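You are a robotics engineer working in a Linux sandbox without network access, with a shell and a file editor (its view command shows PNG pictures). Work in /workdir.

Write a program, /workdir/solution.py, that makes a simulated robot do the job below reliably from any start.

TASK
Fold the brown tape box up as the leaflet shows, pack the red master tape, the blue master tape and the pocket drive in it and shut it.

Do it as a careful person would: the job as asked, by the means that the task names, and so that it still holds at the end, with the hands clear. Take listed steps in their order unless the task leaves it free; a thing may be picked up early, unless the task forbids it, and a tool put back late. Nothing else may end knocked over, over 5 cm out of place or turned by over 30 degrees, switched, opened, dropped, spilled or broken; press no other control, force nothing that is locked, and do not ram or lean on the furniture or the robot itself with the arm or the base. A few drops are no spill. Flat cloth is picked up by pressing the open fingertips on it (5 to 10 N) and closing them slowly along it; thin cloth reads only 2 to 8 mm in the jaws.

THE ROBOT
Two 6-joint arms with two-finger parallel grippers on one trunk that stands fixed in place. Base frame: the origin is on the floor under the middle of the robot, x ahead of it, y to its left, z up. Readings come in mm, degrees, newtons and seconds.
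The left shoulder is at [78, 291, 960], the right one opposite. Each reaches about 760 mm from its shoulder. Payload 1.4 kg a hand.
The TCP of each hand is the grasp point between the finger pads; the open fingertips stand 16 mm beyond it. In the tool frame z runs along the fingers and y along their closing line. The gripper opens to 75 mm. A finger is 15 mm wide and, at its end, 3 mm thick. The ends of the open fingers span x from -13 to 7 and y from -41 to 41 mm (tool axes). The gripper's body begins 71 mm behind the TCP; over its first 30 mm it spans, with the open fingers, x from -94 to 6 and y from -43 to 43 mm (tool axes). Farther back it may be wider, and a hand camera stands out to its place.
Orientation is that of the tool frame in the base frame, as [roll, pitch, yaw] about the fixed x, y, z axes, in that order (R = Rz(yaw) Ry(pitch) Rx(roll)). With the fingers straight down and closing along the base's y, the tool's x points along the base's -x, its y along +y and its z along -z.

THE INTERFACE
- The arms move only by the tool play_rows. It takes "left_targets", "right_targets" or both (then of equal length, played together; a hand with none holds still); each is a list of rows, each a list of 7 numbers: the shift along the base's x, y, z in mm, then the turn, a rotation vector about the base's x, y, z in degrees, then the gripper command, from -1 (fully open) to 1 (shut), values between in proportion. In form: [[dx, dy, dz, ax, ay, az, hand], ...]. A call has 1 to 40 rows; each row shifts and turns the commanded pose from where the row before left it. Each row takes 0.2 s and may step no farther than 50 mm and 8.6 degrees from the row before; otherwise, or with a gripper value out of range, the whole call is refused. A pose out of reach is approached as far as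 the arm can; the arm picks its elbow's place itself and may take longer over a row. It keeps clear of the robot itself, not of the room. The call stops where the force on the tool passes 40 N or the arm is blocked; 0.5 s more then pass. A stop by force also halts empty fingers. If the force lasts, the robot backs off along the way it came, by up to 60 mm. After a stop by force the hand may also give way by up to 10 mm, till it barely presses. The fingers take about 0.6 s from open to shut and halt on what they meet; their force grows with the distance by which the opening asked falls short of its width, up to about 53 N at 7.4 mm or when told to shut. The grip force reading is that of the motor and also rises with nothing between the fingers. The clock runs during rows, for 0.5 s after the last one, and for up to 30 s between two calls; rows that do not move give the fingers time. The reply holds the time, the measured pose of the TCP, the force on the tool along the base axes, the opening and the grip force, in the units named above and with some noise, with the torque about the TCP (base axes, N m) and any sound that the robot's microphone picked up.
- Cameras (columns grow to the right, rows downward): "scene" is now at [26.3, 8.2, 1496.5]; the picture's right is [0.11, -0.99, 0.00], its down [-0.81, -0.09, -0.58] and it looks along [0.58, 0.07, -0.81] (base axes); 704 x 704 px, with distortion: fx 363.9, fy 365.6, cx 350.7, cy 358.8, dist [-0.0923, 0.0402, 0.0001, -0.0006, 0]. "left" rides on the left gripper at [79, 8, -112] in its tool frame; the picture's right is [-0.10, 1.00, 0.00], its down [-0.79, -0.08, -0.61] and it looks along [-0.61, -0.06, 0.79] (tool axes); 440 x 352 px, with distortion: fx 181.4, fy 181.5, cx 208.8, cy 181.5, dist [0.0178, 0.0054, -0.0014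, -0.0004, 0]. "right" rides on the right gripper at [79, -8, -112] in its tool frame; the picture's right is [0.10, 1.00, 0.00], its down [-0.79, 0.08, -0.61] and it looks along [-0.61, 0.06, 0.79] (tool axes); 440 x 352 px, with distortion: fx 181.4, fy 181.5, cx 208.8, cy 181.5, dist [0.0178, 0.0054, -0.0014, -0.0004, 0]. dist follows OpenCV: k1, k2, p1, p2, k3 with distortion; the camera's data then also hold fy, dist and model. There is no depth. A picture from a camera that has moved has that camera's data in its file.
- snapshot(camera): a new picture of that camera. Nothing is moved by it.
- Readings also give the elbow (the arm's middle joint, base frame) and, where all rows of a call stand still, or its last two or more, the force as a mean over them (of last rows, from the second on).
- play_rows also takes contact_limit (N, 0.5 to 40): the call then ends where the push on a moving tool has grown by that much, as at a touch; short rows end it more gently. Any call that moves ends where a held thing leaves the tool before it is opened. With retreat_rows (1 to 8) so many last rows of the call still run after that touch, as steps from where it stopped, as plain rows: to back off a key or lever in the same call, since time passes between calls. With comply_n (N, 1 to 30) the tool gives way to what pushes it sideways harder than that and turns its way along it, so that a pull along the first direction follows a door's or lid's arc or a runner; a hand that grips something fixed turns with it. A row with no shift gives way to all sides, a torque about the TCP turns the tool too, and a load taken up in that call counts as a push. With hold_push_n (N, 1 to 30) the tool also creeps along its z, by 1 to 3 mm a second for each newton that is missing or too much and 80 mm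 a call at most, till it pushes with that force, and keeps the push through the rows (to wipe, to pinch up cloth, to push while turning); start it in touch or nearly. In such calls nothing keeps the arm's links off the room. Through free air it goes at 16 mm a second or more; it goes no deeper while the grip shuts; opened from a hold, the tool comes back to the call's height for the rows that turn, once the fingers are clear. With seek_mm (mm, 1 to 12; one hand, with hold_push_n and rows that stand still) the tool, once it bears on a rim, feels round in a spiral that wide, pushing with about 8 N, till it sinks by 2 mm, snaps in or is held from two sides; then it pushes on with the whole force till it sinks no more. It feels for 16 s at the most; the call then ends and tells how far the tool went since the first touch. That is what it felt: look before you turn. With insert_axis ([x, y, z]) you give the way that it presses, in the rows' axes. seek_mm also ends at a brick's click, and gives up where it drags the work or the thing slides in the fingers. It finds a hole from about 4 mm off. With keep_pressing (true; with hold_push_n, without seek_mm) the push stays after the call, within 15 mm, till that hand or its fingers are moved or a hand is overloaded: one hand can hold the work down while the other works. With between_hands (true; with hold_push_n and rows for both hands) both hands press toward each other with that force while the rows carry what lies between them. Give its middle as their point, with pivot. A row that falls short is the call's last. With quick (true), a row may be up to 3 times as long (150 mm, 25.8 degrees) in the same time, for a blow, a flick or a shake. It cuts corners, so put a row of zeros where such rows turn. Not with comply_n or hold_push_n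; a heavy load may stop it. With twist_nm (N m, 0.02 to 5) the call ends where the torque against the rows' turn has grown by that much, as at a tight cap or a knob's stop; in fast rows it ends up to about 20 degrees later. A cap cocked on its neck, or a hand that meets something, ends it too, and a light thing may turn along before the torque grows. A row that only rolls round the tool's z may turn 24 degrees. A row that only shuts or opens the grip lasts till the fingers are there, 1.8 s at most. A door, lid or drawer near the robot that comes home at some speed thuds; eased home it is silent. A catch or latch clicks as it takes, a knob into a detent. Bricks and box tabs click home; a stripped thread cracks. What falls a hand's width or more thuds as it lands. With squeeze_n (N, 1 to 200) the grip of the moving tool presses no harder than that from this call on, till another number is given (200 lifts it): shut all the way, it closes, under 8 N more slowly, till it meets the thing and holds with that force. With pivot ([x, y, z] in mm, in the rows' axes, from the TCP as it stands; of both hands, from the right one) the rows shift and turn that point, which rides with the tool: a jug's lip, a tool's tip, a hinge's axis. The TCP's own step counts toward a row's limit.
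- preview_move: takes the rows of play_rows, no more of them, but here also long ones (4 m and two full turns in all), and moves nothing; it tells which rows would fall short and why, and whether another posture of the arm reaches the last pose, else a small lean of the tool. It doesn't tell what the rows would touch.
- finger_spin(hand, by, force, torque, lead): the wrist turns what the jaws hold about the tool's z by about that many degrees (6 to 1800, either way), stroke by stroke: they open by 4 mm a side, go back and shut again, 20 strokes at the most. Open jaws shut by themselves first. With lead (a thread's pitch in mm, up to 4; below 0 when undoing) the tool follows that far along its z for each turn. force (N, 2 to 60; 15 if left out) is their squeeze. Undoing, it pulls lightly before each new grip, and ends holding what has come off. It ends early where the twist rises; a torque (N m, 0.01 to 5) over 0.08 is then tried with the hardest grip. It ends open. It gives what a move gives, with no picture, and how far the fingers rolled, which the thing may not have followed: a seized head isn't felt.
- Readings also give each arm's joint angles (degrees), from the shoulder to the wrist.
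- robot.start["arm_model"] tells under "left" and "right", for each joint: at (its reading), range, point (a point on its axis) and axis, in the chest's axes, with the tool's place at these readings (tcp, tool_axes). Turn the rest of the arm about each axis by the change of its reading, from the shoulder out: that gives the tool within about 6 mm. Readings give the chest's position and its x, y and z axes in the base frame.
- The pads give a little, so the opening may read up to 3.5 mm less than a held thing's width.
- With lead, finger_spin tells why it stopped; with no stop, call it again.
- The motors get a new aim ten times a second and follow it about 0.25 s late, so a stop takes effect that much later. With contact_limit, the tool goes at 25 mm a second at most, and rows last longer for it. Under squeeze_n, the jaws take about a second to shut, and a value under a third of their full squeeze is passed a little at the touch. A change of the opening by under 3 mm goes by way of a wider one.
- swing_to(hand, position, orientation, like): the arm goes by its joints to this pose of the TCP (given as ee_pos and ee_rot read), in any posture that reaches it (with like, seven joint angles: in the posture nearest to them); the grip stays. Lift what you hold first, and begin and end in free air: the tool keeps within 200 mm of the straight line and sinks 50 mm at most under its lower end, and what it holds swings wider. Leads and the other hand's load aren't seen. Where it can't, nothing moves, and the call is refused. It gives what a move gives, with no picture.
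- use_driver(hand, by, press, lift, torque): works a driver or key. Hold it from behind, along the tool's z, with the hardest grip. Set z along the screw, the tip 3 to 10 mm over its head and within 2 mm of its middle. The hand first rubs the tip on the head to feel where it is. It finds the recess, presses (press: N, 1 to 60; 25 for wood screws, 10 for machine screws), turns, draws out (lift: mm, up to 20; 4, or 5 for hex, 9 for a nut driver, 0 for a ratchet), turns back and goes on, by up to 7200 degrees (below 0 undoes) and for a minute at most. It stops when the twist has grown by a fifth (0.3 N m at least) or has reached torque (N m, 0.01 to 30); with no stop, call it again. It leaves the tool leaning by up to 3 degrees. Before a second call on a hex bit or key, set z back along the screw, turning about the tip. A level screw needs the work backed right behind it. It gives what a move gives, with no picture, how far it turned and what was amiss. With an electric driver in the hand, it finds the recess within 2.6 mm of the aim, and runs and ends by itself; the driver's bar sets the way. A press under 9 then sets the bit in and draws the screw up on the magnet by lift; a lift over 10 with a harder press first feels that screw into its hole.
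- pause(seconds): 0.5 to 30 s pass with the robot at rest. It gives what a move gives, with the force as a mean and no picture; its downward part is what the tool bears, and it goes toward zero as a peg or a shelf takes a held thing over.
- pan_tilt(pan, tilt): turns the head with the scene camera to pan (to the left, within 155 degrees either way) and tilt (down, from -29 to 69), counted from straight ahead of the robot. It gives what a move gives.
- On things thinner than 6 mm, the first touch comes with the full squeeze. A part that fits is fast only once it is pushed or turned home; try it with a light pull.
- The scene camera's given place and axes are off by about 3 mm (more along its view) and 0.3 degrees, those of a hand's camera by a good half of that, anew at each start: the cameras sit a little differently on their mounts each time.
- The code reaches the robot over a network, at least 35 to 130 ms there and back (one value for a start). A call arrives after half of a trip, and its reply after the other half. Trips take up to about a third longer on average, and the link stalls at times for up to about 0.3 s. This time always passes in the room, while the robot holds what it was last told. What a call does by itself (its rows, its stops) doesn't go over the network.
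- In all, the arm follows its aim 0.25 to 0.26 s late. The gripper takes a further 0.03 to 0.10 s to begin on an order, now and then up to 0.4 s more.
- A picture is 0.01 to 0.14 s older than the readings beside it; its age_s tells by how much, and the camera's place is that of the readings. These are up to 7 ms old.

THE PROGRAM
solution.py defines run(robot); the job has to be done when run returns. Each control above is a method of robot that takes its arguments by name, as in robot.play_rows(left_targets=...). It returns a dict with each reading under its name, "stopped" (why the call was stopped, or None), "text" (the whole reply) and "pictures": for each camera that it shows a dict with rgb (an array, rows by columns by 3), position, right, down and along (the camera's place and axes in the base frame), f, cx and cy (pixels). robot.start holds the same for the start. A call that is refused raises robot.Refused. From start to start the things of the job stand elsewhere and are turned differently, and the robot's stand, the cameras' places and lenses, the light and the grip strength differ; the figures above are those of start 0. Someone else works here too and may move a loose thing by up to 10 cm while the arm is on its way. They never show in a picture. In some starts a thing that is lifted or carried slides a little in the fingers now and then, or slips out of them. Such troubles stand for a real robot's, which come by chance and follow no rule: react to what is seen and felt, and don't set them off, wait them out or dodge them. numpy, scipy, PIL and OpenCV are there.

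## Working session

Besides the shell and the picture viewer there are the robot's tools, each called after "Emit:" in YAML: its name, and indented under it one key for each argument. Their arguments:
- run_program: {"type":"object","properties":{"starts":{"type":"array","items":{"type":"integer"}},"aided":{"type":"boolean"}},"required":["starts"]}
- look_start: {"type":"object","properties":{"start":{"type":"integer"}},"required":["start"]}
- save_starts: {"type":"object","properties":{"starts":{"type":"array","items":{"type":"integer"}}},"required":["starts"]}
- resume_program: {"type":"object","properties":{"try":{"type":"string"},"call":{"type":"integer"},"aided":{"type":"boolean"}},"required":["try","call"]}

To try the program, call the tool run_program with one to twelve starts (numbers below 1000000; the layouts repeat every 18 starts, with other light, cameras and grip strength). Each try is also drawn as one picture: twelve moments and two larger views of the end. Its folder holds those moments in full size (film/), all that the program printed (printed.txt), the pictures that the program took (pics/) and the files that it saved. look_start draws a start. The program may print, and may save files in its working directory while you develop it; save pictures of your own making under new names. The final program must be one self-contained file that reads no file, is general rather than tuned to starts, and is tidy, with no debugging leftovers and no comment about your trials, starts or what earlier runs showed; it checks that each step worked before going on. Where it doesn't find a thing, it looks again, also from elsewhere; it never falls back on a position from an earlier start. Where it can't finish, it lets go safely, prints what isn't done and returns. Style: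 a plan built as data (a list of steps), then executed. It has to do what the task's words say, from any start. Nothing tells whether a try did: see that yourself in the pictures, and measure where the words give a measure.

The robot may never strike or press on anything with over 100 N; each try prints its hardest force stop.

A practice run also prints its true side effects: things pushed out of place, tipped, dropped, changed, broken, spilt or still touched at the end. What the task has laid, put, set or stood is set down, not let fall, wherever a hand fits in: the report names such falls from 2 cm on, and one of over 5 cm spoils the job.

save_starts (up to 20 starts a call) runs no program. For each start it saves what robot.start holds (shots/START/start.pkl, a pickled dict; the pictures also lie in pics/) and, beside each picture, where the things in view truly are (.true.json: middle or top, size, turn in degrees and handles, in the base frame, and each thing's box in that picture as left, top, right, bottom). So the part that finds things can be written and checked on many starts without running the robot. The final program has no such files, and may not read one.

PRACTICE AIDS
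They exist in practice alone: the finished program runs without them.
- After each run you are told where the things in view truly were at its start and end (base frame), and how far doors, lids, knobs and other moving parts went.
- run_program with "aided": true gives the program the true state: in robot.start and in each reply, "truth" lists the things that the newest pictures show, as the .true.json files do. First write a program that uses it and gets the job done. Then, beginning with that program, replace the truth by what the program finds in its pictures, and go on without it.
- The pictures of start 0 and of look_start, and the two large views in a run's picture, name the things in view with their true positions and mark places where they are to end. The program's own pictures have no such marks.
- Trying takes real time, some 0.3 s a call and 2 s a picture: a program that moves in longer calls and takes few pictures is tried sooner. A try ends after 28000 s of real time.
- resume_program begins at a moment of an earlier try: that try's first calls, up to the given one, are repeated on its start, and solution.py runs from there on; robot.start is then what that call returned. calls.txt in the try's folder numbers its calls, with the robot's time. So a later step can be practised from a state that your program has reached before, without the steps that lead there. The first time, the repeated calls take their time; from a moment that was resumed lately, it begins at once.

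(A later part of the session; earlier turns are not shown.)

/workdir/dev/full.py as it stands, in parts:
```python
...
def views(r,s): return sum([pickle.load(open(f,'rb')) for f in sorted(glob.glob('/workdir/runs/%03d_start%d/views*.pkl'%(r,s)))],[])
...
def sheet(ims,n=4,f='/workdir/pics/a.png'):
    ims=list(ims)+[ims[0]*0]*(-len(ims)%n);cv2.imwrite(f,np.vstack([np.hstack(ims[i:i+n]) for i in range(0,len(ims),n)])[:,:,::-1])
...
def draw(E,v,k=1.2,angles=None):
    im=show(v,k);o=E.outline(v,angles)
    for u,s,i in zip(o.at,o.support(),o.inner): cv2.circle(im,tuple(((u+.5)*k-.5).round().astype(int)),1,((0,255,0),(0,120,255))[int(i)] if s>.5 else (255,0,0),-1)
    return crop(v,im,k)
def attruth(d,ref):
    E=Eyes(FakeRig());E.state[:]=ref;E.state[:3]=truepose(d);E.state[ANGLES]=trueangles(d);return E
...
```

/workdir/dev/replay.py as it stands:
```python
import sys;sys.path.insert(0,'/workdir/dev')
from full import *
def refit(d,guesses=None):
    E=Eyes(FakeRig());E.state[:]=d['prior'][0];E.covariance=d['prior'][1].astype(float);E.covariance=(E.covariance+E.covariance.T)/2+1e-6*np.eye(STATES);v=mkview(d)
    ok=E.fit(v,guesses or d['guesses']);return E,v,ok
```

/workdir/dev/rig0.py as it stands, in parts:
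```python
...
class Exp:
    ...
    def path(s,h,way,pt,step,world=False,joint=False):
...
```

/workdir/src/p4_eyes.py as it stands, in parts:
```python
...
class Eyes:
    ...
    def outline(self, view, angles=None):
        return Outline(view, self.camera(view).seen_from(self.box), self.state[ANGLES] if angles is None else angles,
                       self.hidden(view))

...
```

```bash
cd /workdir/runs; for s in 121 111 115 122 108; do echo "--- $s"; sed -n '/roll and lock/,/far wing/p' 059_start$s/log.txt | cut -c1-170 | grep -v "lifted\|under\|moved" | head -42; done
```

```text
--- 121
#228 ===== roll and lock the front wall t=479 
#240 look l    0.54 0.70 s4 n203 d[2.1 2.7 2.3] 
#242 square l want [-35  45   1] is [-43  49  -1] F [-1  0 25] w55 box(386,131,0)5/0 nS=92 FW=6 WT=3 IW=2 
#244 f[0. 0.] r want [ -10 -100   79] is [-10 -90  87] F [-1 -2  0] w62 nFE=90 FW=90 WT=6 IW=6 fFE=90 
#245 f[ 0. -2.] r want [ -10 -100   79] is [-11 -92  82] F [ 0 -2  1] w62  
#246   hinge error 10
#246 d95 r30 m170 o0 r want [ -10 -107   79] is [-10 -95  82] F [ 3 -2  2] w62 WT=8 
#247 d112 r28 m170 o-1 r want [-10 -89  78] is [-11 -87  80] F [-4 -7  2] w62 WT=18 IW=12 
#248 d129 r26 m170 o-1 r want [-10 -82  76] is [-10 -81  75] F [ 1 -3  3] w62 WT=33 fFE=92 
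#249 d147 r25 m170 o-1 r want [-10 -76  71] is [ -9 -76  69] F [ 0 -5  4] w60 nFE=92 WT=48 
#250 d168 r24 m170 o0 r want [-10 -71  65] is [-10 -72  61] F [ 0 -3  4] w57 WT=64 fFE=95 
#251 d180 r25 m170 o2 r want [-10 -64  57] is [-10 -69  57] F [-1 -5  6] w54 nFE=90 WT=68 IW=19 
#252 d195 r43 m170 o5 r want [-10 -61  51] is [-10 -52  45] F [-1 -2  4] w54 WT=71 IW=34 
#253 f[0. 0.] r want [-10 -99  38] is [ -12 -103   25] F [-1 -2  4] w44 WT=74 IW=54 fFE=92 
#254 f[0. 2.] r want [-10 -99  38] is [ -12 -102   25] F [-1 -2  4] w44  
#255 f[0. 3.] r want [-10 -99  38] is [ -12 -102   26] F [-2 -2  0] w44 box(387,131,0)5/0  
#256 f[0. 5.] r want [-10 -99  24] is [ -11 -102   26] F [-1 -4  3] w35 IW=63 fS=88 
#257 f[0. 4.] r want [-10 -99  14] is [ -12 -101   25] F [-1 -5  3] w28 IW=72 
#258 f[0. 3.] r want [-10 -99  14] is [ -11 -102   24] F [-5 -6  5] w28  
#259 f[0. 1.] r want [-10 -99  14] is [ -12 -101   20] F [ 1 -1  6] w28 IW=77 fFE=90 
#260   (the held thing left the tool;)
#261 f[0. 0.] r want [-10 -99  10] is [ -11 -101   16] F [ 4 -1  6] w21 IW=91 
#262 f[ 0. -1.] r want [-10 -99  10] is [ -11 -101   11] F [ 1 -1  3] w21  
#263 shut r want [-10 -99  10] is [ -11 -101   11] F [ 2 -2  1] w8 WT=68 IW=112 
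#267 shut r want [-10 -99  10] is [ -11 -101   10] F [ 0 -5  0] w8 WT=70 IW=110 
#271 shut r want [-10 -99  10] is [ -10 -100    9] F [-2 -4 -1] w8 box(387,132,0)5/0 WT=72 IW=108 
#275 shut r want [-10 -99  10] is [ -11 -100    8] F [-1 -5 -1] w8 box(387,132,0)6/0 WT=74 
#280 off r want [-10 -94 118] is [-14 -95 114] F [3 2 0] w26 box(388,132,0)6/0 IW=106 
#291 look r    0.69 0.66 s4 n354 d[-2.3  1.9 -0.1] WT:84/73
#292 top r want [-10 -81  48] is [-12 -85  46] F [ 0  2 18] w0 box(390,132,1)6/0 nS=89 WT=81 IW=98 ['heard: click, click']
#296 ===== fold up the far wing t=594 
--- 111
#233 ===== roll and lock the front wall t=480 
#253 look l    0.53 0.66 s3 n205 d[3.1 4.5 2.4] 
#255 square l want [-35  45   1] is [-41  49   1] F [ 0 -1 24] w57 box(392,131,0)1/0 nS=92 nFE=86 FW=6 WT=3 IW=3 
#257 f[0. 0.] r want [ -10 -100   79] is [ -9 -90  87] F [-2 -3  0] w62 box(393,131,0)1/0 nFE=90 FW=90 WT=7 IW=5 fFE=90 
#258 f[ 0. -2.] r want [ -10 -100   79] is [ -9 -91  83] F [-3 -3  2] w62  
#259 f[ 0. -4.] r want [ -10 -100   79] is [ -9 -94  76] F [ 0 -2  3] w62  
#260   hinge error 6
#260 d95 r25 m170 o0 r want [ -10 -104   79] is [ -9 -97  77] F [ 0 -3  2] w62  
#261 d110 r25 m170 o0 r want [-10 -91  78] is [ -9 -91  77] F [-1 -6  0] w62 WT=14 IW=9 
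#262 d119 r24 m170 o1 r want [-10 -85  76] is [ -9 -87  75] F [-2 -9  2] w62 box(393,132,0)1/0 WT=21 
#263 d134 r24 m170 o1 r want [-10 -81  74] is [ -9 -81  72] F [ 0 -7  2] w61 WT=35 fFE=92 
#264 d152 r23 m170 o1 r want [-10 -76  70] is [ -9 -77  67] F [-1 -6  4] w59 WT=51 fFE=94 
#265 d169 r23 m170 o1 r want [-10 -72  64] is [ -9 -74  61] F [ 1 -3  5] w57 WT=65 IW=11 fFE=96 
#266 d178 r24 m170 o3 r want [-10 -65  57] is [ -9 -71  57] F [-1 -6  8] w54 WT=68 IW=15 
#267 d188 r38 m170 o5 r want [-10 -63  52] is [ -9 -57  51] F [-1 -2  4] w53 WT=70 IW=30 
#268 f[0. 0.] r want [-10 -99  38] is [ -10 -101   30] F [-3 -2  4] w44 WT=72 IW=48 fS=87 fFE=93 
#269   (the held thing left the tool;)
#270 f[0. 1.] r want [-10 -99  24] is [ -10 -101   19] F [ 0 -3  5] w35 FW=88 WT=78 IW=66 fFE=90 
#271 f[0. 1.] r want [-10 -99  14] is [ -11 -100   17] F [-1 -3  5] w28 IW=77 
#272 f[0. 1.] r want [-10 -99  10] is [-10 -98  15] F [ 0 -4  3] w22 FW=90 WT=76 IW=88 fFE=91 
#273 shut r want [-10 -99  10] is [-10 -99  15] F [ 2 -1  1] w9 box(393,132,0)2/0 WT=69 IW=111 fFE=90 
#277 shut r want [-10 -99  10] is [-10 -99  14] F [ 0 -2  2] w9 WT=74 IW=106 
#281 shut r want [-10 -99  10] is [-10 -98  13] F [-2 -5  0] w8 WT=76 IW=104 fS=89 
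#285 shut r want [-10 -99  10] is [-10 -98  12] F [-1 -5  1] w9 box(393,133,0)2/0 WT=79 IW=101 
#290 off r want [-10 -94 118] is [-11 -93 117] F [4 3 1] w27  
#298 ===== fold up the far wing t=596 box(396,132,0)2/0 
--- 115
#219 ===== roll and lock the front wall t=436 
#244 square l want [-35  45   1] is [-42  46   2] F [ 0  0 24] w52 box(383,135,0)5/0 nS=92 WT=3 FW=6 
#246 f[0. 0.] r want [ -10 -100   79] is [ -9 -91  89] F [-3 -4  0] w62 nFE=90 IW=6 WT=8 FW=90 fFE=91 
#247 f[ 0. -3.] r want [ -10 -100   79] is [ -9 -93  84] F [-3 -3  3] w61  
#248 f[ 0. -5.] r want [ -10 -100   79] is [-10 -97  75] F [-2 -3  2] w61 IW=4 WT=6 
#249   hinge error 3
#249 d95 r22 m170 o0 r want [ -10 -102   79] is [-10 -98  74] F [ 0 -3  3] w62  
#250 d113 r29 m170 o1 r want [-10 -93  78] is [-10 -88  81] F [ 0 -6  0] w61 nFE=108 IW=11 WT=15 fFE=96 
#251 d125 r27 m170 o-0 r want [-10 -84  75] is [-10 -84  77] F [-2 -7  3] w61 WT=27 
#252 d140 r26 m170 o-1 r want [-10 -80  73] is [-10 -79  72] F [ 1 -5  4] w60 WT=42 
#253 d149 r25 m170 o-0 r want [-10 -75  68] is [-10 -77  69] F [-2 -5  7] w58 IW=13 WT=49 fFE=98 
#254 d157 r24 m170 o0 r want [-10 -73  65] is [ -9 -75  65] F [-1 -5  6] w57 WT=56 
#255 d163 r24 m170 o1 r want [-10 -72  61] is [-10 -75  63] F [ 0 -4  6] w56 nFE=103 WT=60 fS=83 
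#256 d170 r24 m170 o1 r want [-10 -69  59] is [-10 -74  61] F [ 0 -5  7] w55 nFE=92 IW=15 WT=66 
#257 d177 r25 m170 o3 r want [-10 -65  56] is [-10 -72  58] F [-1 -6  8] w54 nFE=90 IW=20 WT=68 fS=85 
#258 d186 r36 m170 o5 r want [-10 -63  52] is [-10 -60  52] F [-2 -4  6] w54 IW=29 WT=70 fFE=95 
#259 f[0. 0.] r want [-10 -99  38] is [ -11 -102   30] F [-2 -2  4] w44 IW=49 WT=73 fS=87 fFE=93 
#260 f[0. 1.] r want [-10 -99  24] is [ -11 -103   19] F [-4 -4  5] w34 IW=71 
#261   (the held thing left the tool;)
#262 f[0. 1.] r want [-10 -99  14] is [ -11 -101   16] F [-3 -6  5] w28 IW=79 WT=76 FW=88 fFE=90 
#263 f[0. 1.] r want [-10 -99  10] is [ -10 -101   14] F [ 0 -4  4] w20 IW=93 WT=73 
#264 shut r want [-10 -99  10] is [ -10 -101   14] F [ 1 -1  2] w9 IW=112 WT=68 FW=90 
#268 shut r want [-10 -99  10] is [ -10 -101   12] F [-1 -5  1] w8 IW=108 WT=72 
#272 shut r want [-10 -99  10] is [ -10 -101   11] F [-3 -4  0] w8 box(384,135,0)5/0 IW=105 WT=76 
#276 shut r want [-10 -99  10] is [ -10 -100   10] F [-3 -4  0] w8 box(384,136,0)6/0 IW=103 WT=78 
#281 off r want [-10 -94 118] is [-10 -94 119] F [-3 -1  0] w26  
#293 top r want [-10 -81  48] is [-10 -84  46] F [-2  2 18] w0 box(388,136,1)6/0 IW=98 WT=81 fS=89 ['heard: click, click']
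#297 ===== fold up the far wing t=571 
--- 122
#265 ===== roll and lock the front wall t=511 
#290 square l want [-35  45   1] is [-43  49   0] F [-1 -2 23] w53 box(383,133,0)9/0 nS=92 FW=5 IW=3 WT=3 
#292 f[0. 0.] r want [ -10 -100   79] is [ -8 -91  89] F [-1 -4  1] w62 box(383,134,0)9/0 FW=90 nFE=90 IW=7 WT=9 fFE=90 
#293 f[ 0. -3.] r want [ -10 -100   79] is [ -9 -93  84] F [-2 -3  3] w62  
#294 f[ 0. -5.] r want [ -10 -100   79] is [ -9 -97  75] F [-2 -3  3] w62 IW=5 WT=6 
#295   hinge error 4
#295 d95 r22 m170 o0 r want [ -10 -103   79] is [ -9 -98  75] F [ 1 -5  2] w62  
#296 d111 r24 m170 o1 r want [-10 -92  78] is [ -9 -91  76] F [-1 -6 -1] w61 nFE=93 IW=10 WT=15 fFE=93 
#297 d121 r23 m170 o1 r want [-10 -85  76] is [ -9 -87  74] F [-1 -7  2] w61 box(383,135,0)9/0 nFE=94 WT=24 
#298 d137 r23 m170 o1 r want [-10 -81  74] is [ -9 -82  71] F [-1 -6  2] w61 box(383,135,0)10/0 WT=39 fFE=95 
#299 d156 r24 m170 o1 r want [-10 -76  69] is [ -9 -76  66] F [-2 -6  3] w59 WT=55 
#300 d175 r23 m170 o1 r want [-10 -72  62] is [ -9 -74  59] F [-1 -5  6] w56 WT=70 
#301 d199 r41 m170 o4 r want [-10 -65  54] is [-12 -56  43] F [-1 -1  3] w54 nFE=92 WT=95 fS=90 fFE=93 
#302 f[0. 0.] r want [-10 -99  38] is [ -12 -102   30] F [-1 -3  6] w44 nFE=90 IW=18 WT=98 fFE=91 
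#303 f[0. 1.] r want [-10 -99  24] is [ -12 -102   24] F [-3 -3  6] w36 IW=34 
#304   (the held thing left the tool;)
#305 f[0. 1.] r want [-10 -99  14] is [ -11 -102   16] F [-1 -3  7] w26 box(384,135,0)9/0 IW=56 
#306 f[0. 0.] r want [-10 -99  10] is [ -11 -100   16] F [-1 -5  6] w23 IW=60 
#307 shut r want [-10 -99  10] is [ -10 -101   18] F [ 1 -2  3] w9 box(384,135,0)10/0 IW=110 WT=70 fFE=90 
#311 shut r want [-10 -99  10] is [ -11 -101   16] F [-2 -5  2] w9 IW=100 WT=81 
#313 off r want [-10 -94 118] is [-10 -94 115] F [-3 -3  0] w26  
#321 ===== fold up the far wing t=604 box(387,135,0)10/0 
--- 108
#277 ===== roll and lock the front wall t=570 
#297 look l    0.48 0.74 s4 n202 d[ 3.6 -6.7  0.7] 
#299 square l want [-35  45   1] is [-40  49   0] F [-2  2 25] w54 box(384,133,0)5/0 nS=92 FW=6 WT=3 IW=2 
#301 f[0. 0.] r want [ -10 -100   79] is [ -9 -92  86] F [-2 -3  0] w62 box(384,134,0)5/0 nFE=89 FW=84 WT=7 IW=6 fFE=88 
#302 f[ 0. -2.] r want [ -10 -100   79] is [ -9 -94  79] F [ 1 -1  0] w62 WT=5 IW=4 
#303   hinge error 8
#303 d95 r26 m170 o0 r want [ -10 -106   79] is [-10 -96  79] F [ 0 -1  0] w62 FW=87 
#304 d118 r27 m170 o-0 r want [-10 -90  78] is [-11 -85  78] F [ 0 -6  0] w62 nFE=95 FW=91 WT=12 IW=9 fFE=92 
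#305 d132 r27 m170 o-0 r want [-10 -80  74] is [-11 -79  75] F [ 2 -5  4] w62 nFE=103 WT=22 IW=11 fFE=94 
#306 d144 r26 m170 o-1 r want [-10 -76  70] is [-12 -76  71] F [ 0 -4  4] w59 box(385,134,0)5/0 nFE=106 WT=33 fFE=95 
#307 d155 r26 m170 o-0 r want [-10 -72  66] is [-10 -73  67] F [-1 -3  6] w58 WT=45 fFE=98 
#308 d159 r25 m170 o-0 r want [-10 -70  62] is [-10 -73  65] F [-2 -4  6] w56 WT=46 
#309 d163 r25 m205 o0 r want [-10 -70  60] is [-10 -72  64] F [-2 -3  8] w56 WT=48 IW=14 
#310 d179 r26 m240 o1 r want [-10 -68  59] is [-10 -69  57] F [-1 -3  8] w56 WT=65 fS=84 
#311 d185 r28 m240 o4 r want [-10 -61  51] is [-11 -67  54] F [-2 -5  9] w53 nFE=101 WT=72 IW=16 
#312 d185 r28 m240 o5 r want [-10 -59  51] is [-11 -66  54] F [-1 -6  9] w53 nFE=100 WT=73 fS=86 
#313 d187 r28 m240 o5 r want [-10 -58  51] is [-10 -67  53] F [-2 -6  8] w53 WT=75 
#314 d187 r28 m240 o5 r want [-10 -59  51] is [-11 -67  53] F [ 0 -5  9] w53 IW=14 
#315 d187 r28 m240 o5 r want [-10 -59  51] is [-10 -66  53] F [-1 -4  8] w53 WT=77 
#316 d187 r28 m240 o5 r want [-10 -58  51] is [-10 -66  53] F [-1 -5  8] w53  
#317 d188 r28 m240 o5 r want [-10 -58  51] is [-10 -66  52] F [ 3 -3  9] w53 WT=79 IW=13 
#318 d191 r31 m240 o5 r want [-10 -58  51] is [-11 -64  51] F [ 0 -4  6] w52 nFE=97 WT=83 fS=89 
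#319 d198 r31 m240 o4 r want [-10 -58  51] is [-10 -64  47] F [-3 -6  8] w52 WT=89 fS=90 
#320 d202 r30 m240 o4 r want [-10 -58  51] is [-10 -65  45] F [1 0 6] w52 WT=94 
#322 off r want [-10 -85 118] is [-11 -86 115] F [ 1  0 -1] w52 nFE=88 FW=52 WT=52 IW=4 fS=80 fFE=86 
#328 TROUBLE the inner wall did not lock box(389,134,0)5/0 nS=80
#344 look l    0.74 0.78 s4 n186 d[-0.3  2.9  0. ] IW:13/4
#346 square l want [-35  45   1] is [-39  48   2] F [-4  1 24] w52 nS=91 
#349 look r    0.84 0.85 s4 n221 d[1.9 4.2 0.8] IW:13/4
#352 f[0. 0.] r want [-10 -76  68] is [-14 -72  67] F [-3 -2  3] w62 FW=79 WT=75 IW=7 fFE=95 
#353   hinge error 10
#353 d154 r22 m170 o0 r want [-10 -82  68] is [-13 -77  66] F [-2 -1  3] w62 FW=81 fFE=98 
#354 d182 r31 m170 o1 r want [-10 -70  63] is [-14 -63  55] F [ 0 -2  3] w56 nFE=90 FW=90 WT=80 IW=9 fS=87 fFE=113 
#355 d196 r33 m170 o2 r want [-10 -57  51] is [-13 -61  47] F [-2 -5  5] w53 WT=88 fS=92 fFE=111 
#356 f[0. 0.] r want [-10 -99  38] is [ -13 -106   41] F [-1 -4  8] w46 IW=12 fFE=109 
#357 f[ 0. -1.] r want [-10 -99  24] is [ -12 -104   40] F [-2 -6 14] w39 WT=77 IW=30 
#358 f[ 0. -4.] r want [-10 -99  24] is [ -12 -105   39] F [-2 -5 16] w38 IW=32 
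#359 f[ 0. -6.] r want [-10 -99  24] is [ -13 -105   39] F [-1 -4 20] w38 fFE=107 
#360   (the force on the tool passed)
#362   anchor refused left
#362   anchor refused right
#362 TROUBLE a move was stopped: stopped in row 2 (right hand): the force on the tool passed its limit at 40 N (the readings are from after the stop); the commande box(40
```

```bash
cd /workdir; cat > /tmp/a.py <<'E'
import sys;sys.path.insert(0,'/workdir/dev')
from replay import *
V=views(59,114);ims=[]
for d in V:
    if d['n'] in (285,) and 'found' in d:
        E,v,ok=refit(d);print(d['n'],ok,E.last)
        ims.append(draw(E,v,1.6))
        E2=attruth(d,d['state']);ims.append(draw(E2,v,1.6));break
V=views(59,109)
for d in V:
    if d['n'] in (13,) and 'found' in d:
        E,v,ok=refit(d);print(d['n'],ok,len(E.outline(v).at))
        ims.append(draw(E,v,1.6));break
sheet(ims,2)
E
python3 /tmp/a.py
```

```text
285 False ([np.float64(0.4290565422493259), np.float64(0.6687696133229687)], np.float64(4.007761812352628), 204)
13 False 21
```

View /workdir/pics/a.png

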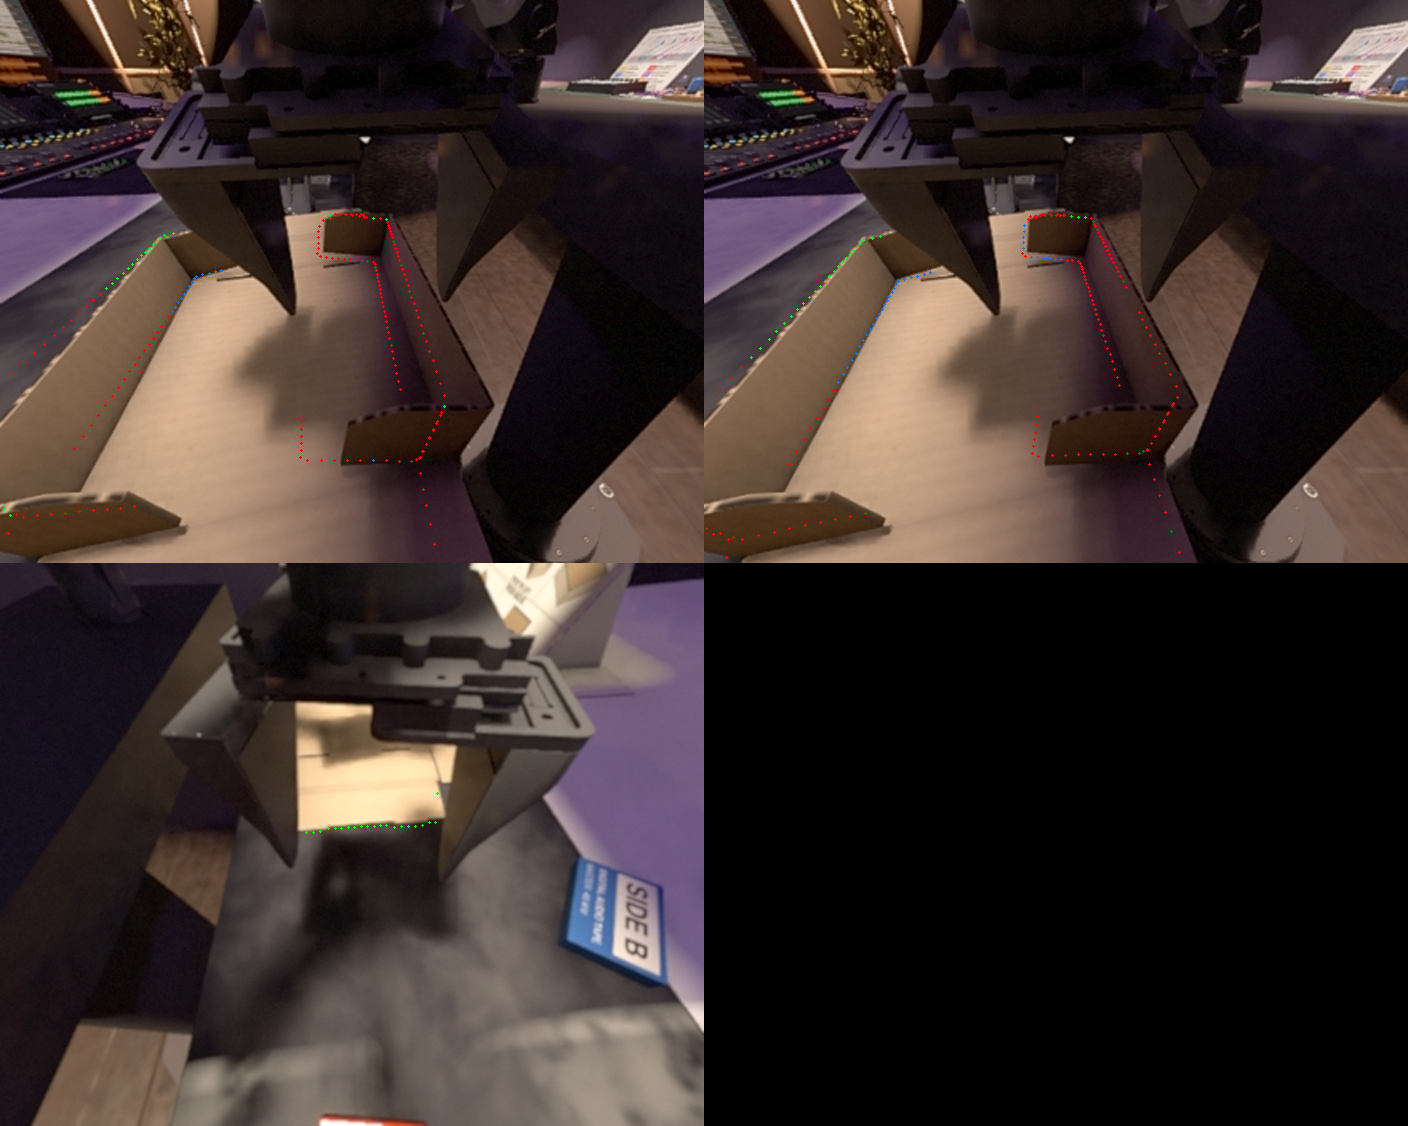

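```bash
cd /workdir; python3 dev/calls.py 59 106:273-282,308-323; python3 - <<'E'
import pickle
L=pickle.load(open('/workdir/runs/059_start106/log.pkl','rb'))
S={'front wall':'FW','wall top':'WT','inner wall':'IW','left front ear':'nFE','right front ear':'fFE','left side':'nS','right side':'fS'}
for n in list(range(273,283))+list(range(306,324)):
    name,k,o=L[n];T={t['name'].replace('brown tape box','').strip():t for t in o.get('truth') or []}
    print(n,name,len(k.get('right_targets') or []),len(k.get('left_targets') or []),str(o.get('stopped'))[:60],' '.join('%s=%.0f'%(S[a],T[a]['now']) for a in S if a in T),T.get('',{}).get('centre'),o['right_grip_width'],o['right_grasp_force'],o['left_grip_width'])
E
grep -l "steps farther" runs/05*/printed.txt; grep -h "steps farther" runs/05*/printed.txt | head
```

```text
273 play_rows 2 0 None FW=91 WT=80 IW=15 nFE=99 fFE=99 nS=91 fS=88 [388.0, 133.0, 751.0] 54.2 0.0 54.9
274 play_rows 2 0 None FW=91 WT=98 IW=18 nFE=94 fFE=94 nS=91 fS=91 [388.0, 133.0, 751.0] 52.9 0.2 54.9
275 play_rows 5 0 stopped in row 5 (right hand): the held thing left the tool; FW=91 WT=98 IW=27 nFE=93 fFE=93 nS=91 fS=91 [389.0, 133.0, 751.0] 44.1 2.6 54.7
276 play_rows 2 2 stopped in row 2 (right hand): the held thing left the tool; FW=90 WT=98 IW=28 nFE=92 fFE=92 nS=91 fS=91 [389.0, 133.0, 751.0] 44.0 2.9 54.5
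277 play_rows 2 2 stopped in row 2 (right hand): the held thing left the tool; FW=90 WT=98 IW=28 nFE=92 fFE=92 nS=91 fS=91 [389.0, 133.0, 751.0] 44.0 2.8 54.5
278 play_rows 2 2 stopped in row 2 (right hand): the held thing left the tool; FW=90 WT=98 IW=28 nFE=91 fFE=91 nS=91 fS=91 [390.0, 133.0, 751.0] 44.0 2.2 53.4
279 play_rows 0 12 stopped in row 3 (right hand): the held thing left the tool; FW=90 WT=98 IW=28 nFE=91 fFE=91 nS=91 fS=91 [390.0, 133.0, 751.0] 44.3 2.2 66.2
280 play_rows 12 0 None FW=52 WT=56 IW=12 nFE=87 fFE=86 nS=84 fS=85 [388.0, 149.0, 751.0] 75.1 0.0 66.2
281 swing_to 0 0 None FW=52 WT=56 IW=12 nFE=87 fFE=86 nS=84 fS=85 [388.0, 149.0, 751.0] 75.1 0.0 66.2
282 swing_to 0 0 None FW=52 WT=56 IW=12 nFE=87 fFE=86 nS=84 fS=85 [388.0, 149.0, 751.0] 75.1 0.1 66.2
306 play_rows 11 0 None FW=70 WT=80 IW=16 nFE=89 fFE=87 nS=92 fS=85 [397.0, 130.0, 751.0] 50.0 0.1 53.4
307 play_rows 2 0 None FW=80 WT=81 IW=18 nFE=89 fFE=97 nS=92 fS=87 [397.0, 130.0, 751.0] 62.0 1.3 53.4
308 play_rows 3 0 None FW=81 WT=85 IW=18 nFE=89 fFE=97 nS=91 fS=89 [397.0, 130.0, 751.0] 62.2 0.1 53.4
309 play_rows 8 0 None FW=85 WT=86 IW=26 nFE=90 fFE=99 nS=91 fS=92 [397.0, 130.0, 751.0] 53.2 0.6 53.4
310 play_rows 5 0 None FW=67 WT=25 IW=78 nFE=89 fFE=86 nS=91 fS=86 [397.0, 131.0, 751.0] 49.1 49.1 53.4
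311 play_rows 1 0 None FW=67 WT=20 IW=84 nFE=89 fFE=86 nS=91 fS=86 [397.0, 131.0, 751.0] 48.6 32.6 53.4
312 play_rows 1 0 None FW=68 WT=19 IW=83 nFE=89 fFE=87 nS=91 fS=86 [397.0, 131.0, 751.0] 48.6 32.7 53.4
313 play_rows 2 0 None FW=72 WT=14 IW=85 nFE=89 fFE=87 nS=91 fS=86 [397.0, 131.0, 751.0] 48.3 52.6 53.4
314 play_rows 2 0 None FW=76 WT=11 IW=85 nFE=89 fFE=88 nS=91 fS=85 [397.0, 131.0, 751.0] 48.3 52.1 53.4
315 play_rows 1 0 None FW=74 WT=13 IW=86 nFE=89 fFE=87 nS=91 fS=85 [397.0, 131.0, 751.0] 48.2 51.2 53.4
316 play_rows 1 0 None FW=73 WT=13 IW=86 nFE=89 fFE=87 nS=91 fS=85 [397.0, 131.0, 751.0] 48.2 51.0 53.4
317 play_rows 1 0 None FW=74 WT=13 IW=86 nFE=89 fFE=87 nS=91 fS=85 [397.0, 131.0, 751.0] 48.2 52.2 53.4
318 play_rows 8 0 None FW=73 WT=14 IW=86 nFE=89 fFE=87 nS=91 fS=85 [397.0, 131.0, 751.0] 48.2 51.4 53.4
319 play_rows 3 0 None FW=68 WT=27 IW=78 nFE=89 fFE=87 nS=91 fS=85 [397.0, 131.0, 751.0] 49.2 13.4 53.4
320 play_rows 10 0 stopped in row 10 (left hand): the force on the tool passed  FW=56 WT=13 IW=83 nFE=87 fFE=86 nS=85 fS=85 [405.0, 143.0, 777.0] 48.1 46.4 58.8
321 play_rows 0 12 None FW=51 WT=21 IW=83 nFE=87 fFE=86 nS=84 fS=85 [404.0, 148.0, 784.0] 47.9 46.9 75.0
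322 swing_to 0 0 None FW=51 WT=22 IW=83 nFE=87 fFE=86 nS=84 fS=85 [404.0, 149.0, 785.0] 47.9 46.3 75.0
323 swing_to 0 0 None FW=49 WT=22 IW=83 nFE=87 fFE=86 nS=84 fS=85 [404.0, 149.0, 790.0] 47.9 46.4 75.0
runs/059_start106/printed.txt
trouble: row 14 steps farther than a row can; nothing moved
trouble: row 14 steps farther than a row can; nothing movedTraceback (most recent call last):
  File "/workdir/dev/calls.py", line 23, in <module>
    s,*w=a.split(':');calls(int(sys.argv[1]),int(s),[n for x in w for p in [list(map(int,x.split('-')))] for n in range(p[0],p[-1]+1)])
                                                                            ~~~~^^^^^^^^^^^^^^^^^^^^^^^
ValueError: invalid literal for int() with base 10: '282,308'
```

```bash
cd /workdir; for f in runs/05[0-9]_*/log.txt; do a=$(sed -n '/roll and lock/,/===== fold up the far wing/p' $f); [ -z "$a" ] && continue; n=$(echo "$a" | grep -c "hinge error"); t=$(echo "$a" | grep -c TROUBLE); echo "$(dirname $f | cut -d/ -f2) tries=$n tr=$t $(echo "$a" | grep TROUBLE | cut -c1-75 | sed 's/#[0-9]* TROUBLE//' | tr '\n' '|' | cut -c1-150)"; done | awk '{ if ($3=="tr=0") ok++; else print } END {print ok, "ok"}'; grep -c "FAILED" runs/05[5-9]_*/log.txt | grep -v ":0"
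```

```text
051_start36 tries=0 tr=2  the inner wall did not lock nS=83| the box is not to be seen box(304,-33,-661)-176/160 |
051_start48 tries=0 tr=2  the inner wall did not lock box(389,133,0)10/0 nS=82| a move was stopped: stopped in row 3 (right hand): the force o|
052_start66 tries=0 tr=2  the inner wall did not lock box(382,128,0)12/0 nS=80| the inner wall did not lock box(401,129,0)7/0 nS=80|
053_start18 tries=0 tr=2  the inner wall did not lock box(391,181,1)5/0 nFE=86 nS=80| the inner wall did not lock box(404,129,0)0/0 nS=80|
053_start63 tries=0 tr=1  the inner wall did not lock box(376,168,0)16/0 nS=84|
053_start66 tries=0 tr=3  the inner wall did not lock box(382,176,0)10/0 nS=85| the inner wall did not lock nS=85| the inner wall did not lock box(405,132,0)8/0 nS=85|
053_start68 tries=0 tr=3  the inner wall did not lock box(390,176,1)10/0 nS=76 fS=82| a move was stopped: stopped in row 4 (right hand): the force o| the inner wall did not lo
053_start71 tries=0 tr=2  the inner wall did not lock box(408,168,1)3/0 nS=80| the inner wall did not lock box(415,129,0)0/0 nS=80|
057_start102 tries=1 tr=1  a move was stopped: stopped in row 2 (left hand): the force on|
057_start103 tries=2 tr=3  the inner wall did not lock | the inner wall did not lock | the inner wall did not lock |
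057_start105 tries=3 tr=2  the inner wall did not lock box(389,142,0)5/0 nS=83| the inner wall did not lock box(398,133,0)0/0 nS=83|
057_start93 tries=1 tr=3  a move was stopped: stopped in row 2 (right hand): the held th| the inner wall did not lock box(399,128,0)0/0 | the inner wall did not lock box(398,1
057_start97 tries=1 tr=3  the inner wall did not lock | the inner wall did not lock box(390,128,1)4/0 | the inner wall did not lock |
059_start106 tries=2 tr=6  a move was stopped: stopped in row 2 (right hand): the held th| a move was stopped: stopped in row 10 (left hand): the force o| the box is not to be 
059_start108 tries=2 tr=2  the inner wall did not lock box(389,134,0)5/0 nS=80| a move was stopped: stopped in row 2 (right hand): the force o|
059_start114 tries=0 tr=6  the box is not to be seen by the left camera box(398,130,4)7/2| the box is not to be seen by the left camera box(399,134,5)5/2| the box is not to be 
27 ok
runs/056_start82/log.txt:1
runs/057_start105/log.txt:1
runs/057_start92/log.txt:2
runs/057_start99/log.txt:1
runs/059_start106/log.txt:20
runs/059_start109/log.txt:12
runs/059_start114/log.txt:12
runs/059_start118/log.txt:5
runs/059_start122/log.txt:1
runs/059_start123/log.txt:1
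```

```bash
cd /workdir/runs; for s in 121 111 115 125; do echo "--- $s"; sed -n '/far wing t=/,$p' 059_start$s/log.txt | grep "WT=\|IW=\|=====\|END" | cut -c1-170 ; done; sed -n '/roll and lock/,/far wing/p' 059_start108/log.txt | cut -c1-170 | tail -22
```

```text
--- 121
#296 ===== fold up the far wing t=594 
#407 ===== fold up the near wing t=806 fW=89
#425   pry from 0 tilt 41: 18/18 w58 F[-6 -1 23] a27 w24 F[-2 -1 13] a14 (2, 0, 0) box(463,3,1)12/0 nW=14 IW=101
#464 ===== fold up the flap t=915 nW=90
#482   pry from 0 tilt 53: 23/18 w57 F[ 0  4 20] a26 w24 F[ 0  0 12] a14 (1, 0, 0) box(413,11,1)3/0 WT=77 fl=14
#511 ===== pack the red tape t=1005 box(413,13,0)3/0 fl=68
#528 grasp r want [   0 -322    6] is [  -1 -322    6] F [-1  0  0] w59 IW=103 
#538 ===== pack the blue tape t=1055 
#557 ===== pack the pocket drive t=1089 
#576 ===== shut the lid t=1123 
#584   moved box(398,-63,0)0/0 WT=75
#588 clamp r want [  0 -94  32] is [ -3 -95  30] F [-2 -1  6] w9 IW=105 
#620 END 
--- 111
#298 ===== fold up the far wing t=596 box(396,132,0)2/0 
#350   lift from 33 tilt 53: w 54>15 (0, 0, 0) box(380,16,1)9/0 WT=77 fW=134
#366 ===== fold up the near wing t=732 fW=92
#384   pry from 0 tilt 43: 17/18 w57 F[-4 -2 20] a26 w25 F[-1  0 13] a18 (3, 0, 0) box(467,2,1)11/0 WT=75 IW=104 nW=18
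#423 ===== fold up the flap t=842 nW=89
#470 ===== pack the red tape t=933 fl=71
#487 grasp r want [ -17 -245    6] is [ -17 -246    6] F [-1  0  1] w57 WT=73 IW=106 
#497 ===== pack the blue tape t=982 
#516 ===== pack the pocket drive t=1016 box(395,10,0)0/0 nS=90
#535 ===== shut the lid t=1049 
#547 clamp r want [  0 -94  32] is [ -2 -95  29] F [3 1 7] w9 IW=107 
#579 END 
--- 115
#297 ===== fold up the far wing t=571 
#315   pry from 0 tilt 53: 19/16 w38 F[ 2 -1 20] a3 w24 F[-7 -2 19] a3 (0, 0, 0) box(393,27,1)8/0 IW=100 fW=3
#349   lift from 37 tilt 53: w 54>15 (-3, 0, 0) box(392,23,1)9/0 WT=79 fW=134
#365 ===== fold up the near wing t=702 fW=89
#412   lift from 40 tilt 41: w 62>17 (1, 0, 2) nW=129 WT=78
#428 ===== fold up the flap t=817 nW=90
#446   pry from 0 tilt 53: 23/18 w56 F[ 0  5 20] a25 w24 F[ 0 -3 13] a19 (0, 0, 0) box(411,15,1)4/0 IW=102 fl=19
#475 ===== pack the red tape t=903 box(412,16,1)3/0 fl=70
#492 grasp r want [ -32 -234    6] is [ -33 -234    6] F [0 1 1] w57 WT=75 
#502 ===== pack the blue tape t=951 
#521 ===== pack the pocket drive t=983 box(400,16,0)0/0 
#540 ===== shut the lid t=1014 
#548   moved box(399,-58,0)0/0 IW=104
#584 END 
--- 125
#402 ===== fold up the far wing t=796 box(402,136,0)6/0 
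#459 ===== fold up the near wing t=918 box(427,23,1)8/0 fW=90
#533 ===== fold up the flap t=1051 nW=86
#580 ===== pack the red tape t=1143 box(443,14,1)4/0 fl=69
#607 ===== pack the blue tape t=1193 
#626 ===== pack the pocket drive t=1226 box(423,15,1)0/0 nS=90
#645 ===== shut the lid t=1262 
#689 END 
#380 square l want [-35  45   1] is [-36  48   3] F [-3  0 25] w55 nS=92 nFE=89 
#383 look r    0.85 0.62 s1 n199 d[-0.1  3.4 -0.3] nS:83/92 WT:42/56 IW:47/31
#385 f[0. 0.] r want [ -10 -116   36] is [  -9 -100   47] F [-2 -3 -1] w58 FW=90 WT=50 IW=30 fFE=101 
#386 f[-1. -2.] r want [ -10 -116   36] is [  -9 -101   47] F [-1 -2  0] w58 fFE=99 
#387 f[-2. -3.] r want [ -10 -116   36] is [ -10 -106   41] F [ 0 -2  1] w58 FW=84 fFE=89 
#388 f[-3. -4.] r want [ -10 -108   39] is [ -10 -103   39] F [-2 -3  1] w58 FW=86 fFE=93 
#389 f[-3. -4.] r want [-10 -99  40] is [ -10 -100   37] F [-2 -3  2] w58 FW=90 WT=52 IW=37 fS=83 fFE=98 
#390 f[0. 0.] r want [-10 -99  38] is [ -11 -101   25] F [-3 -4  4] w44 WT=71 IW=55 fS=87 fFE=93 
#391 f[0. 2.] r want [-10 -99  38] is [ -10 -101   26] F [2 0 3] w44  
#392 f[0. 3.] r want [-10 -99  38] is [ -10 -101   26] F [ 1 -1  2] w44  
#393 f[0. 5.] r want [-10 -99  24] is [ -10 -101   24] F [-4 -4  3] w36 FW=88 WT=86 IW=52 fS=89 fFE=89 
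#394 f[0. 5.] r want [-10 -99  14] is [ -10 -100   24] F [-3 -4  3] w27 FW=90 WT=93 IW=54 
#395 f[0. 3.] r want [-10 -99  14] is [ -10 -100   22] F [-3 -6  5] w28 WT=96 IW=53 
#396   (the held thing left the tool;)
#397 f[0. 2.] r want [-10 -99  14] is [  -9 -100   20] F [ 1 -2  5] w28 box(402,128,0)-1/0  
#398 f[0. 1.] r want [-10 -99  10] is [ -9 -99  19] F [-1 -5  6] w22 IW=64 
#399 f[ 0. -1.] r want [-10 -99  10] is [ -9 -99  19] F [-4 -6  6] w22  
#400 f[ 0. -2.] r want [-10 -99  10] is [ -9 -99  19] F [-2 -4  8] w22  
#401 shut r want [-10 -99  10] is [ -8 -99  21] F [ 0 -4  3] w8 WT=70 IW=110 
#405 shut r want [-10 -99  10] is [ -8 -99  19] F [-2 -5  2] w8 WT=83 IW=97 
#407 off r want [-10 -94 118] is [ -6 -93 121] F [3 2 0] w26 box(402,128,0)0/0  
#415 ===== fold up the far wing t=816 box(406,128,0)0/0 
```

```bash
cd /workdir/runs; grep -n "stopped\|force on\|=====\|FAILED\|TROUBLE" 059_start118/log.txt | cut -c1-190 | head -70
```

```text
1:#0 ===== find the box t=0 box(530,78,0)27/0 
8:#16 ===== put the things aside t=25 
19:#42 ===== fold up the far side t=77 
29:#111 ===== fold up the near side t=212 box(420,119,0)24/0 fBE=-2 fFE=-2 fS=83
31:#135   (the force on the tool passed)
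32:#138   stopped stopped in row 10 (left hand): the force on the to box(433,126,0)25/0 nS=23
37:#178   (the force on the tool passed)
38:#181   stopped stopped in row 20 (left hand): the force on the to box(496,139,0)31/0 nS=70
40:#187 look l FAILED   0.29 0.64 s15 n174 d[-4.3 11.9  0.1] 
42:#190 look l FAILED   0.36 0.53 s15 n124 d[16.3  6.1  0.3] 
46:#209   (the force on the tool passed)
47:#212   stopped stopped in row 20 (left hand): the force on the to box(440,112,0)23/0 nS=23
52:#239   (the force on the tool passed)
53:#242   stopped stopped in row 19 (left hand): the force on the to box(483,120,0)27/0 nS=64
58:#261   (the force on the tool passed)
59:#264   stopped stopped in row 23 (left hand): the force on the to box(443,131,0)25/0 nS=67
60:#267 look s FAILED near side 66 0.55 0.41 s2 n177 d[-38.1  -2.7  -3.5] 
61:#277   (the force on the tool passed)
62:#280   stopped stopped in row 19 (left hand): the force on the to box(468,142,0)28/0 
63:#283 look s FAILED near side 70 0.80 0.35 s4 n175 d[-26.3  -3.1  -2.4] 
64:#293   (the force on the tool passed)
65:#296   stopped stopped in row 20 (left hand): the force on the to box(484,150,0)30/0 
69:#315   (the force on the tool passed)
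70:#318   stopped stopped in row 23 (left hand): the force on the to box(425,127,1)23/0 
71:#331   (the force on the tool passed)
72:#334   stopped stopped in row 23 (left hand): the force on the to box(470,147,0)29/0 nS=71
73:#337 look s FAILED near side 70 0.53 0.39 s4 n179 d[-45.4 -11.7  -5.1] 
74:#347   (the force on the tool passed)
75:#350   stopped stopped in row 20 (left hand): the force on the to box(489,154,0)31/0 
79:#369   (the force on the tool passed)
80:#372   stopped stopped in row 22 (left hand): the force on the to box(421,122,0)23/0 
81:#385   (the force on the tool passed)
82:#388   stopped stopped in row 12 (left hand): the force on the to box(422,123,0)23/0 
84:#396   (the force on the tool passed)
85:#399   stopped stopped in row 22 (left hand): the force on the to box(445,132,0)26/0 
89:#412   (the force on the tool passed)
90:#415   stopped stopped in row 19 (left hand): the force on the to box(459,136,0)27/0 
91:#423   (the force on the tool passed)
92:#426   stopped stopped in row 20 (left hand): the force on the to box(486,139,0)30/0 
97:#452 ===== fold in the ears t=735 box(425,113,0)23/0 nBE=-12 nS=85 nFE=-12
111:#500 ===== roll and lock the front wall t=865 
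136:#554 ===== fold up the far wing t=958 box(397,130,0)3/0 
147:#650 ===== fold up the near wing t=1130 
155:#721 ===== fold up the flap t=1263 nW=90
161:#768 ===== pack the red tape t=1350 box(410,8,1)4/0 fl=69
168:#796 ===== pack the blue tape t=1404 
175:#815 ===== pack the pocket drive t=1436 
181:#834 ===== shut the lid t=1468 
```

```bash
cd /workdir; sed -n 29,96p runs/059_start118/log.txt | cut -c1-200 | grep -v "force on\|look" | head -40; python3 dev/calls.py 59 118 | head -20;  python3 - <<'E'
import pickle
L=pickle.load(open('/workdir/runs/059_start118/log.pkl','rb'))
for t in L[600][2]['truth']: print(t)
E
```

```text
#111 ===== fold up the near side t=212 box(420,119,0)24/0 fBE=-2 fFE=-2 fS=83
#124   pry from 0 tilt 47: 18/16 w65 F[-4 -2 17] a26 w23 F[-1  0 10] a13 (-2, 3, 1) box(425,121,0)24/0 nS=13
#148   lift from 22 tilt 45: w 59>40 (0, 3, 0) box(447,128,0)26/0 nS=76
#164   lift from 40 tilt 43: w 43>12 (-1, 3, 0) box(470,124,0)28/0 nS=125
#195   moved box(433,116,1)23/0 
#225   lift from 41 tilt 43: w 58>13 (0, 1, 1) box(461,109,0)25/0 nS=120
#253   moved box(408,121,0)21/0 
#307   moved box(404,120,1)21/0 
#361   moved box(406,117,1)21/0 
#437   moved box(411,113,0)22/0 
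#446   over from 73 tilt 42 w 23/23 (3, 1, 0) [-6.  0. 20.] box(424,113,0)23/0 nBE=-33 nS=148 nFE=-33
118 #135 l 10/13  the force on the tool tip [-105   -7   20] q [ 30  58  74  70  59 -38] ord-q [-2  8 -5 -6  2 -6] lag [ 32   6 -51] F [ 2 -1  1] w48
118 #178 l 20/20  the force on the tool tip [-51 -16  13] q [ 24  70  47  78  65 -37] ord-q [ -2   8  -2 -11   7  -6] lag [ 36  24 -76] F [ 2 -2  2] w40
118 #209 l 20/21  the force on the tool tip [-29 -32   7] q [ 26  70  49  77  63 -41] ord-q [ -1   4   5 -11   6  -7] lag [ 18  21 -61] F [-7  5 17] w45
118 #239 l 19/19  the force on the tool tip [-58 -15  12] q [ 26  69  48  78  64 -38] ord-q [ -1   7   0 -13   8  -6] lag [ 40  22 -74] F [ 3 -2  2] w43
118 #261 l 23/23  the force on the tool tip [-53 -15  11] q [ 26  67  60  80  58 -46] ord-q [ -1   6  -1 -16   9  -7] lag [ 55  13 -78] F [-2  0  2] w22
118 #277 l 19/21  the force on the tool tip [-62 -12  16] q [ 24  67  56  79  61 -43] ord-q [ -2   8  -3 -14   8  -6] lag [ 54  20 -77] F [ 3 -1  2] w42
118 #293 l 20/20  the force on the tool tip [-61 -12  14] q [ 23  69  50  78  65 -40] ord-q [ -2   7  -1 -14   8  -5] lag [ 47  25 -76] F [-1  1  3] w42
118 #315 l 23/24  the force on the tool tip [-56 -12  16] q [ 26  66  62  80  58 -47] ord-q [ -2   7  -2 -17   9  -7] lag [ 59  13 -83] F [ 2 -2  1] w29
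118 #331 l 23/23  the force on the tool tip [-48 -18  12] q [ 24  68  56  79  60 -45] ord-q [ -1   6   1 -16   8  -6] lag [ 47  18 -76] F [-3  0  2] w23
118 #347 l 20/21  the force on the tool tip [-50 -17  15] q [ 21  69  48  78  64 -40] ord-q [ -2   8  -2 -12   7  -6] lag [ 36  24 -77] F [ 2 -1  4] w46
118 #369 l 22/24  the force on the tool tip [-56 -14  19] q [ 26  66  61  80  58 -46] ord-q [ -1   8  -3 -16   9  -7] lag [ 59  15 -84] F [ 0 -1  2] w34
118 #385 l 12/22  the force on the tool tip [-75  -6  17] q [ 31  51  82  60  69 -35] ord-q [-3  8 -4 -8  3 -6] lag [ 44  11 -56] F [1 0 0] w66
118 #396 l 22/22  the force on the tool tip [-55 -12  14] q [ 25  67  58  79  60 -44] ord-q [ -2   6  -1 -16   9  -6] lag [ 56  18 -78] F [2 0 3] w32
118 #412 l 19/21  the force on the tool tip [-57 -13  18] q [ 23  67  54  79  62 -42] ord-q [ -2   8  -2 -14   8  -6] lag [ 49  21 -80] F [ 2 -1  3] w51
118 #423 l 20/21  the force on the tool tip [-40 -24  15] q [ 22  69  47  78  63 -40] ord-q [ -1   8  -1 -11   7  -7] lag [ 28  25 -80] F [ 5 -3  2] w45
118 #535 r 2/2  the held thing left t tip [-10 -77  23] q [42 63 51 64 86 39] ord-q [ 1  4 -2 -1  0  1] lag [ -2   6 -23] F [5 3 1] w31
{'name': 'brown tape box', 'centre': [380.0, 15.0, 752.0], 'size': [183.0, 193.0, 3.0], 'yaw': 7.0, 'tilt': 0, 'foot_top_z': [750.0, 753.0]}
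{'name': 'master tape', 'centre': [407.0, -374.0, 758.0], 'size': [80.0, 58.0, 16.0], 'yaw': -90.0, 'tilt': 0, 'foot_top_z': [750.0, 766.0]}
{'name': 'brown tape box inside', 'top': [379.0, 16.0, 753.0], 'size': [156.0, 156.0], 'yaw': 7.0}
{'name': 'master tape', 'centre': [476.0, -271.0, 758.0], 'size': [80.0, 58.0, 16.0], 'yaw': -92.0, 'tilt': 0, 'foot_top_z': [750.0, 766.0]}
{'name': 'pocket drive', 'centre': [383.0, -234.0, 758.0], 'size': [96.0, 50.0, 16.0], 'yaw': 178.0, 'tilt': 0, 'foot_top_z': [750.0, 766.0]}
{'name': 'brown tape box right lid wing', 'centre': [455.0, 269.0, 756.0], 'handles': [[468.0, 282.0, 759.0]], 'moves': 'turns', 'axis': [0.13, -0.99, 0.0], 'pivot': [436.0, 263.0, 751.0], 'now': 12.9, 'shut_open': [90.0, 0.0]}
{'name': 'brown tape box lid', 'centre': [350.0, 252.0, 751.0], 'moves': 'turns', 'axis': [0.99, 0.13, 0.0], 'pivot': [361.0, 161.0, 751.0], 'now': 0.0, 'shut_open': [90.0, 0.0]}
{'name': 'brown tape box lid flap', 'centre': [336.0, 364.0, 752.0], 'handles': [[334.0, 377.0, 752.0]], 'moves': 'turns', 'axis': [0.99, 0.13, 0.0], 'pivot': [338.0, 343.0, 751.0], 'now': 0.4, 'shut_open': [90.0, 0.0]}
{'name': 'brown tape box right back ear', 'centre': [431.0, 115.0, 778.0], 'handles': [[409.0, 112.0, 774.0]], 'moves': 'turns', 'axis': [0.02, 0.0, 1.0], 'pivot': [459.0, 119.0, 778.0], 'now': 90.8, 'shut_open': [90.0, 0.0]}
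{'name': 'brown tape box back wall', 'centre': [364.0, 136.0, 752.0], 'moves': 'turns', 'axis': [0.99, 0.13, 0.0], 'pivot': [368.0, 111.0, 752.0], 'now': -0.0, 'shut_open': [90.0, 0.0]}
{'name': 'brown tape box left lid wing', 'centre': [243.0, 242.0, 752.0], 'handles': [[227.0, 252.0, 752.0]], 'moves': 'turns', 'axis': [-0.13, 0.99, 0.0], 'pivot': [263.0, 241.0, 751.0], 'now': 0.1, 'shut_open': [90.0, 0.0]}
{'name': 'brown tape box left back ear', 'centre': [306.0, 98.0, 776.0], 'handles': [[328.0, 100.0, 766.0]], 'moves': 'turns', 'axis': [-0.03, 0.0, -1.0], 'pivot': [278.0, 96.0, 778.0], 'now': 92.8, 'shut_open': [90.0, 0.0]}
{'name': 'brown tape box right side', 'centre': [471.0, 26.0, 777.0], 'moves': 'turns', 'axis': [0.13, -0.99, 0.0], 'pivot': [470.0, 26.0, 752.0], 'now': 88.8, 'shut_open': [90.0, 0.0]}
{'name': 'brown tape box left side', 'centre': [290.0, 3.0, 777.0], 'moves': 'turns', 'axis': [-0.13, 0.99, 0.0], 'pivot': [289.0, 3.0, 752.0], 'now': 91.5, 'shut_open': [90.0, 0.0]}
{'name': 'leaflet', 'centre': [809.0, 323.0, 883.0], 'size': [420.0, 193.0, 265.0], 'yaw': -87.0, 'tilt': 0, 'foot_top_z': [750.0, 1015.0]}
{'name': 'brown tape box inner wall', 'centre': [391.0, -74.0, 779.0], 'handles': [[391.0, -74.0, 761.0]], 'moves': 'turns', 'axis': [-0.99, -0.13, 0.0], 'pivot': [391.0, -75.0, 804.0], 'now': 98.5, 'shut_open': [90.0, 0.0]}
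```

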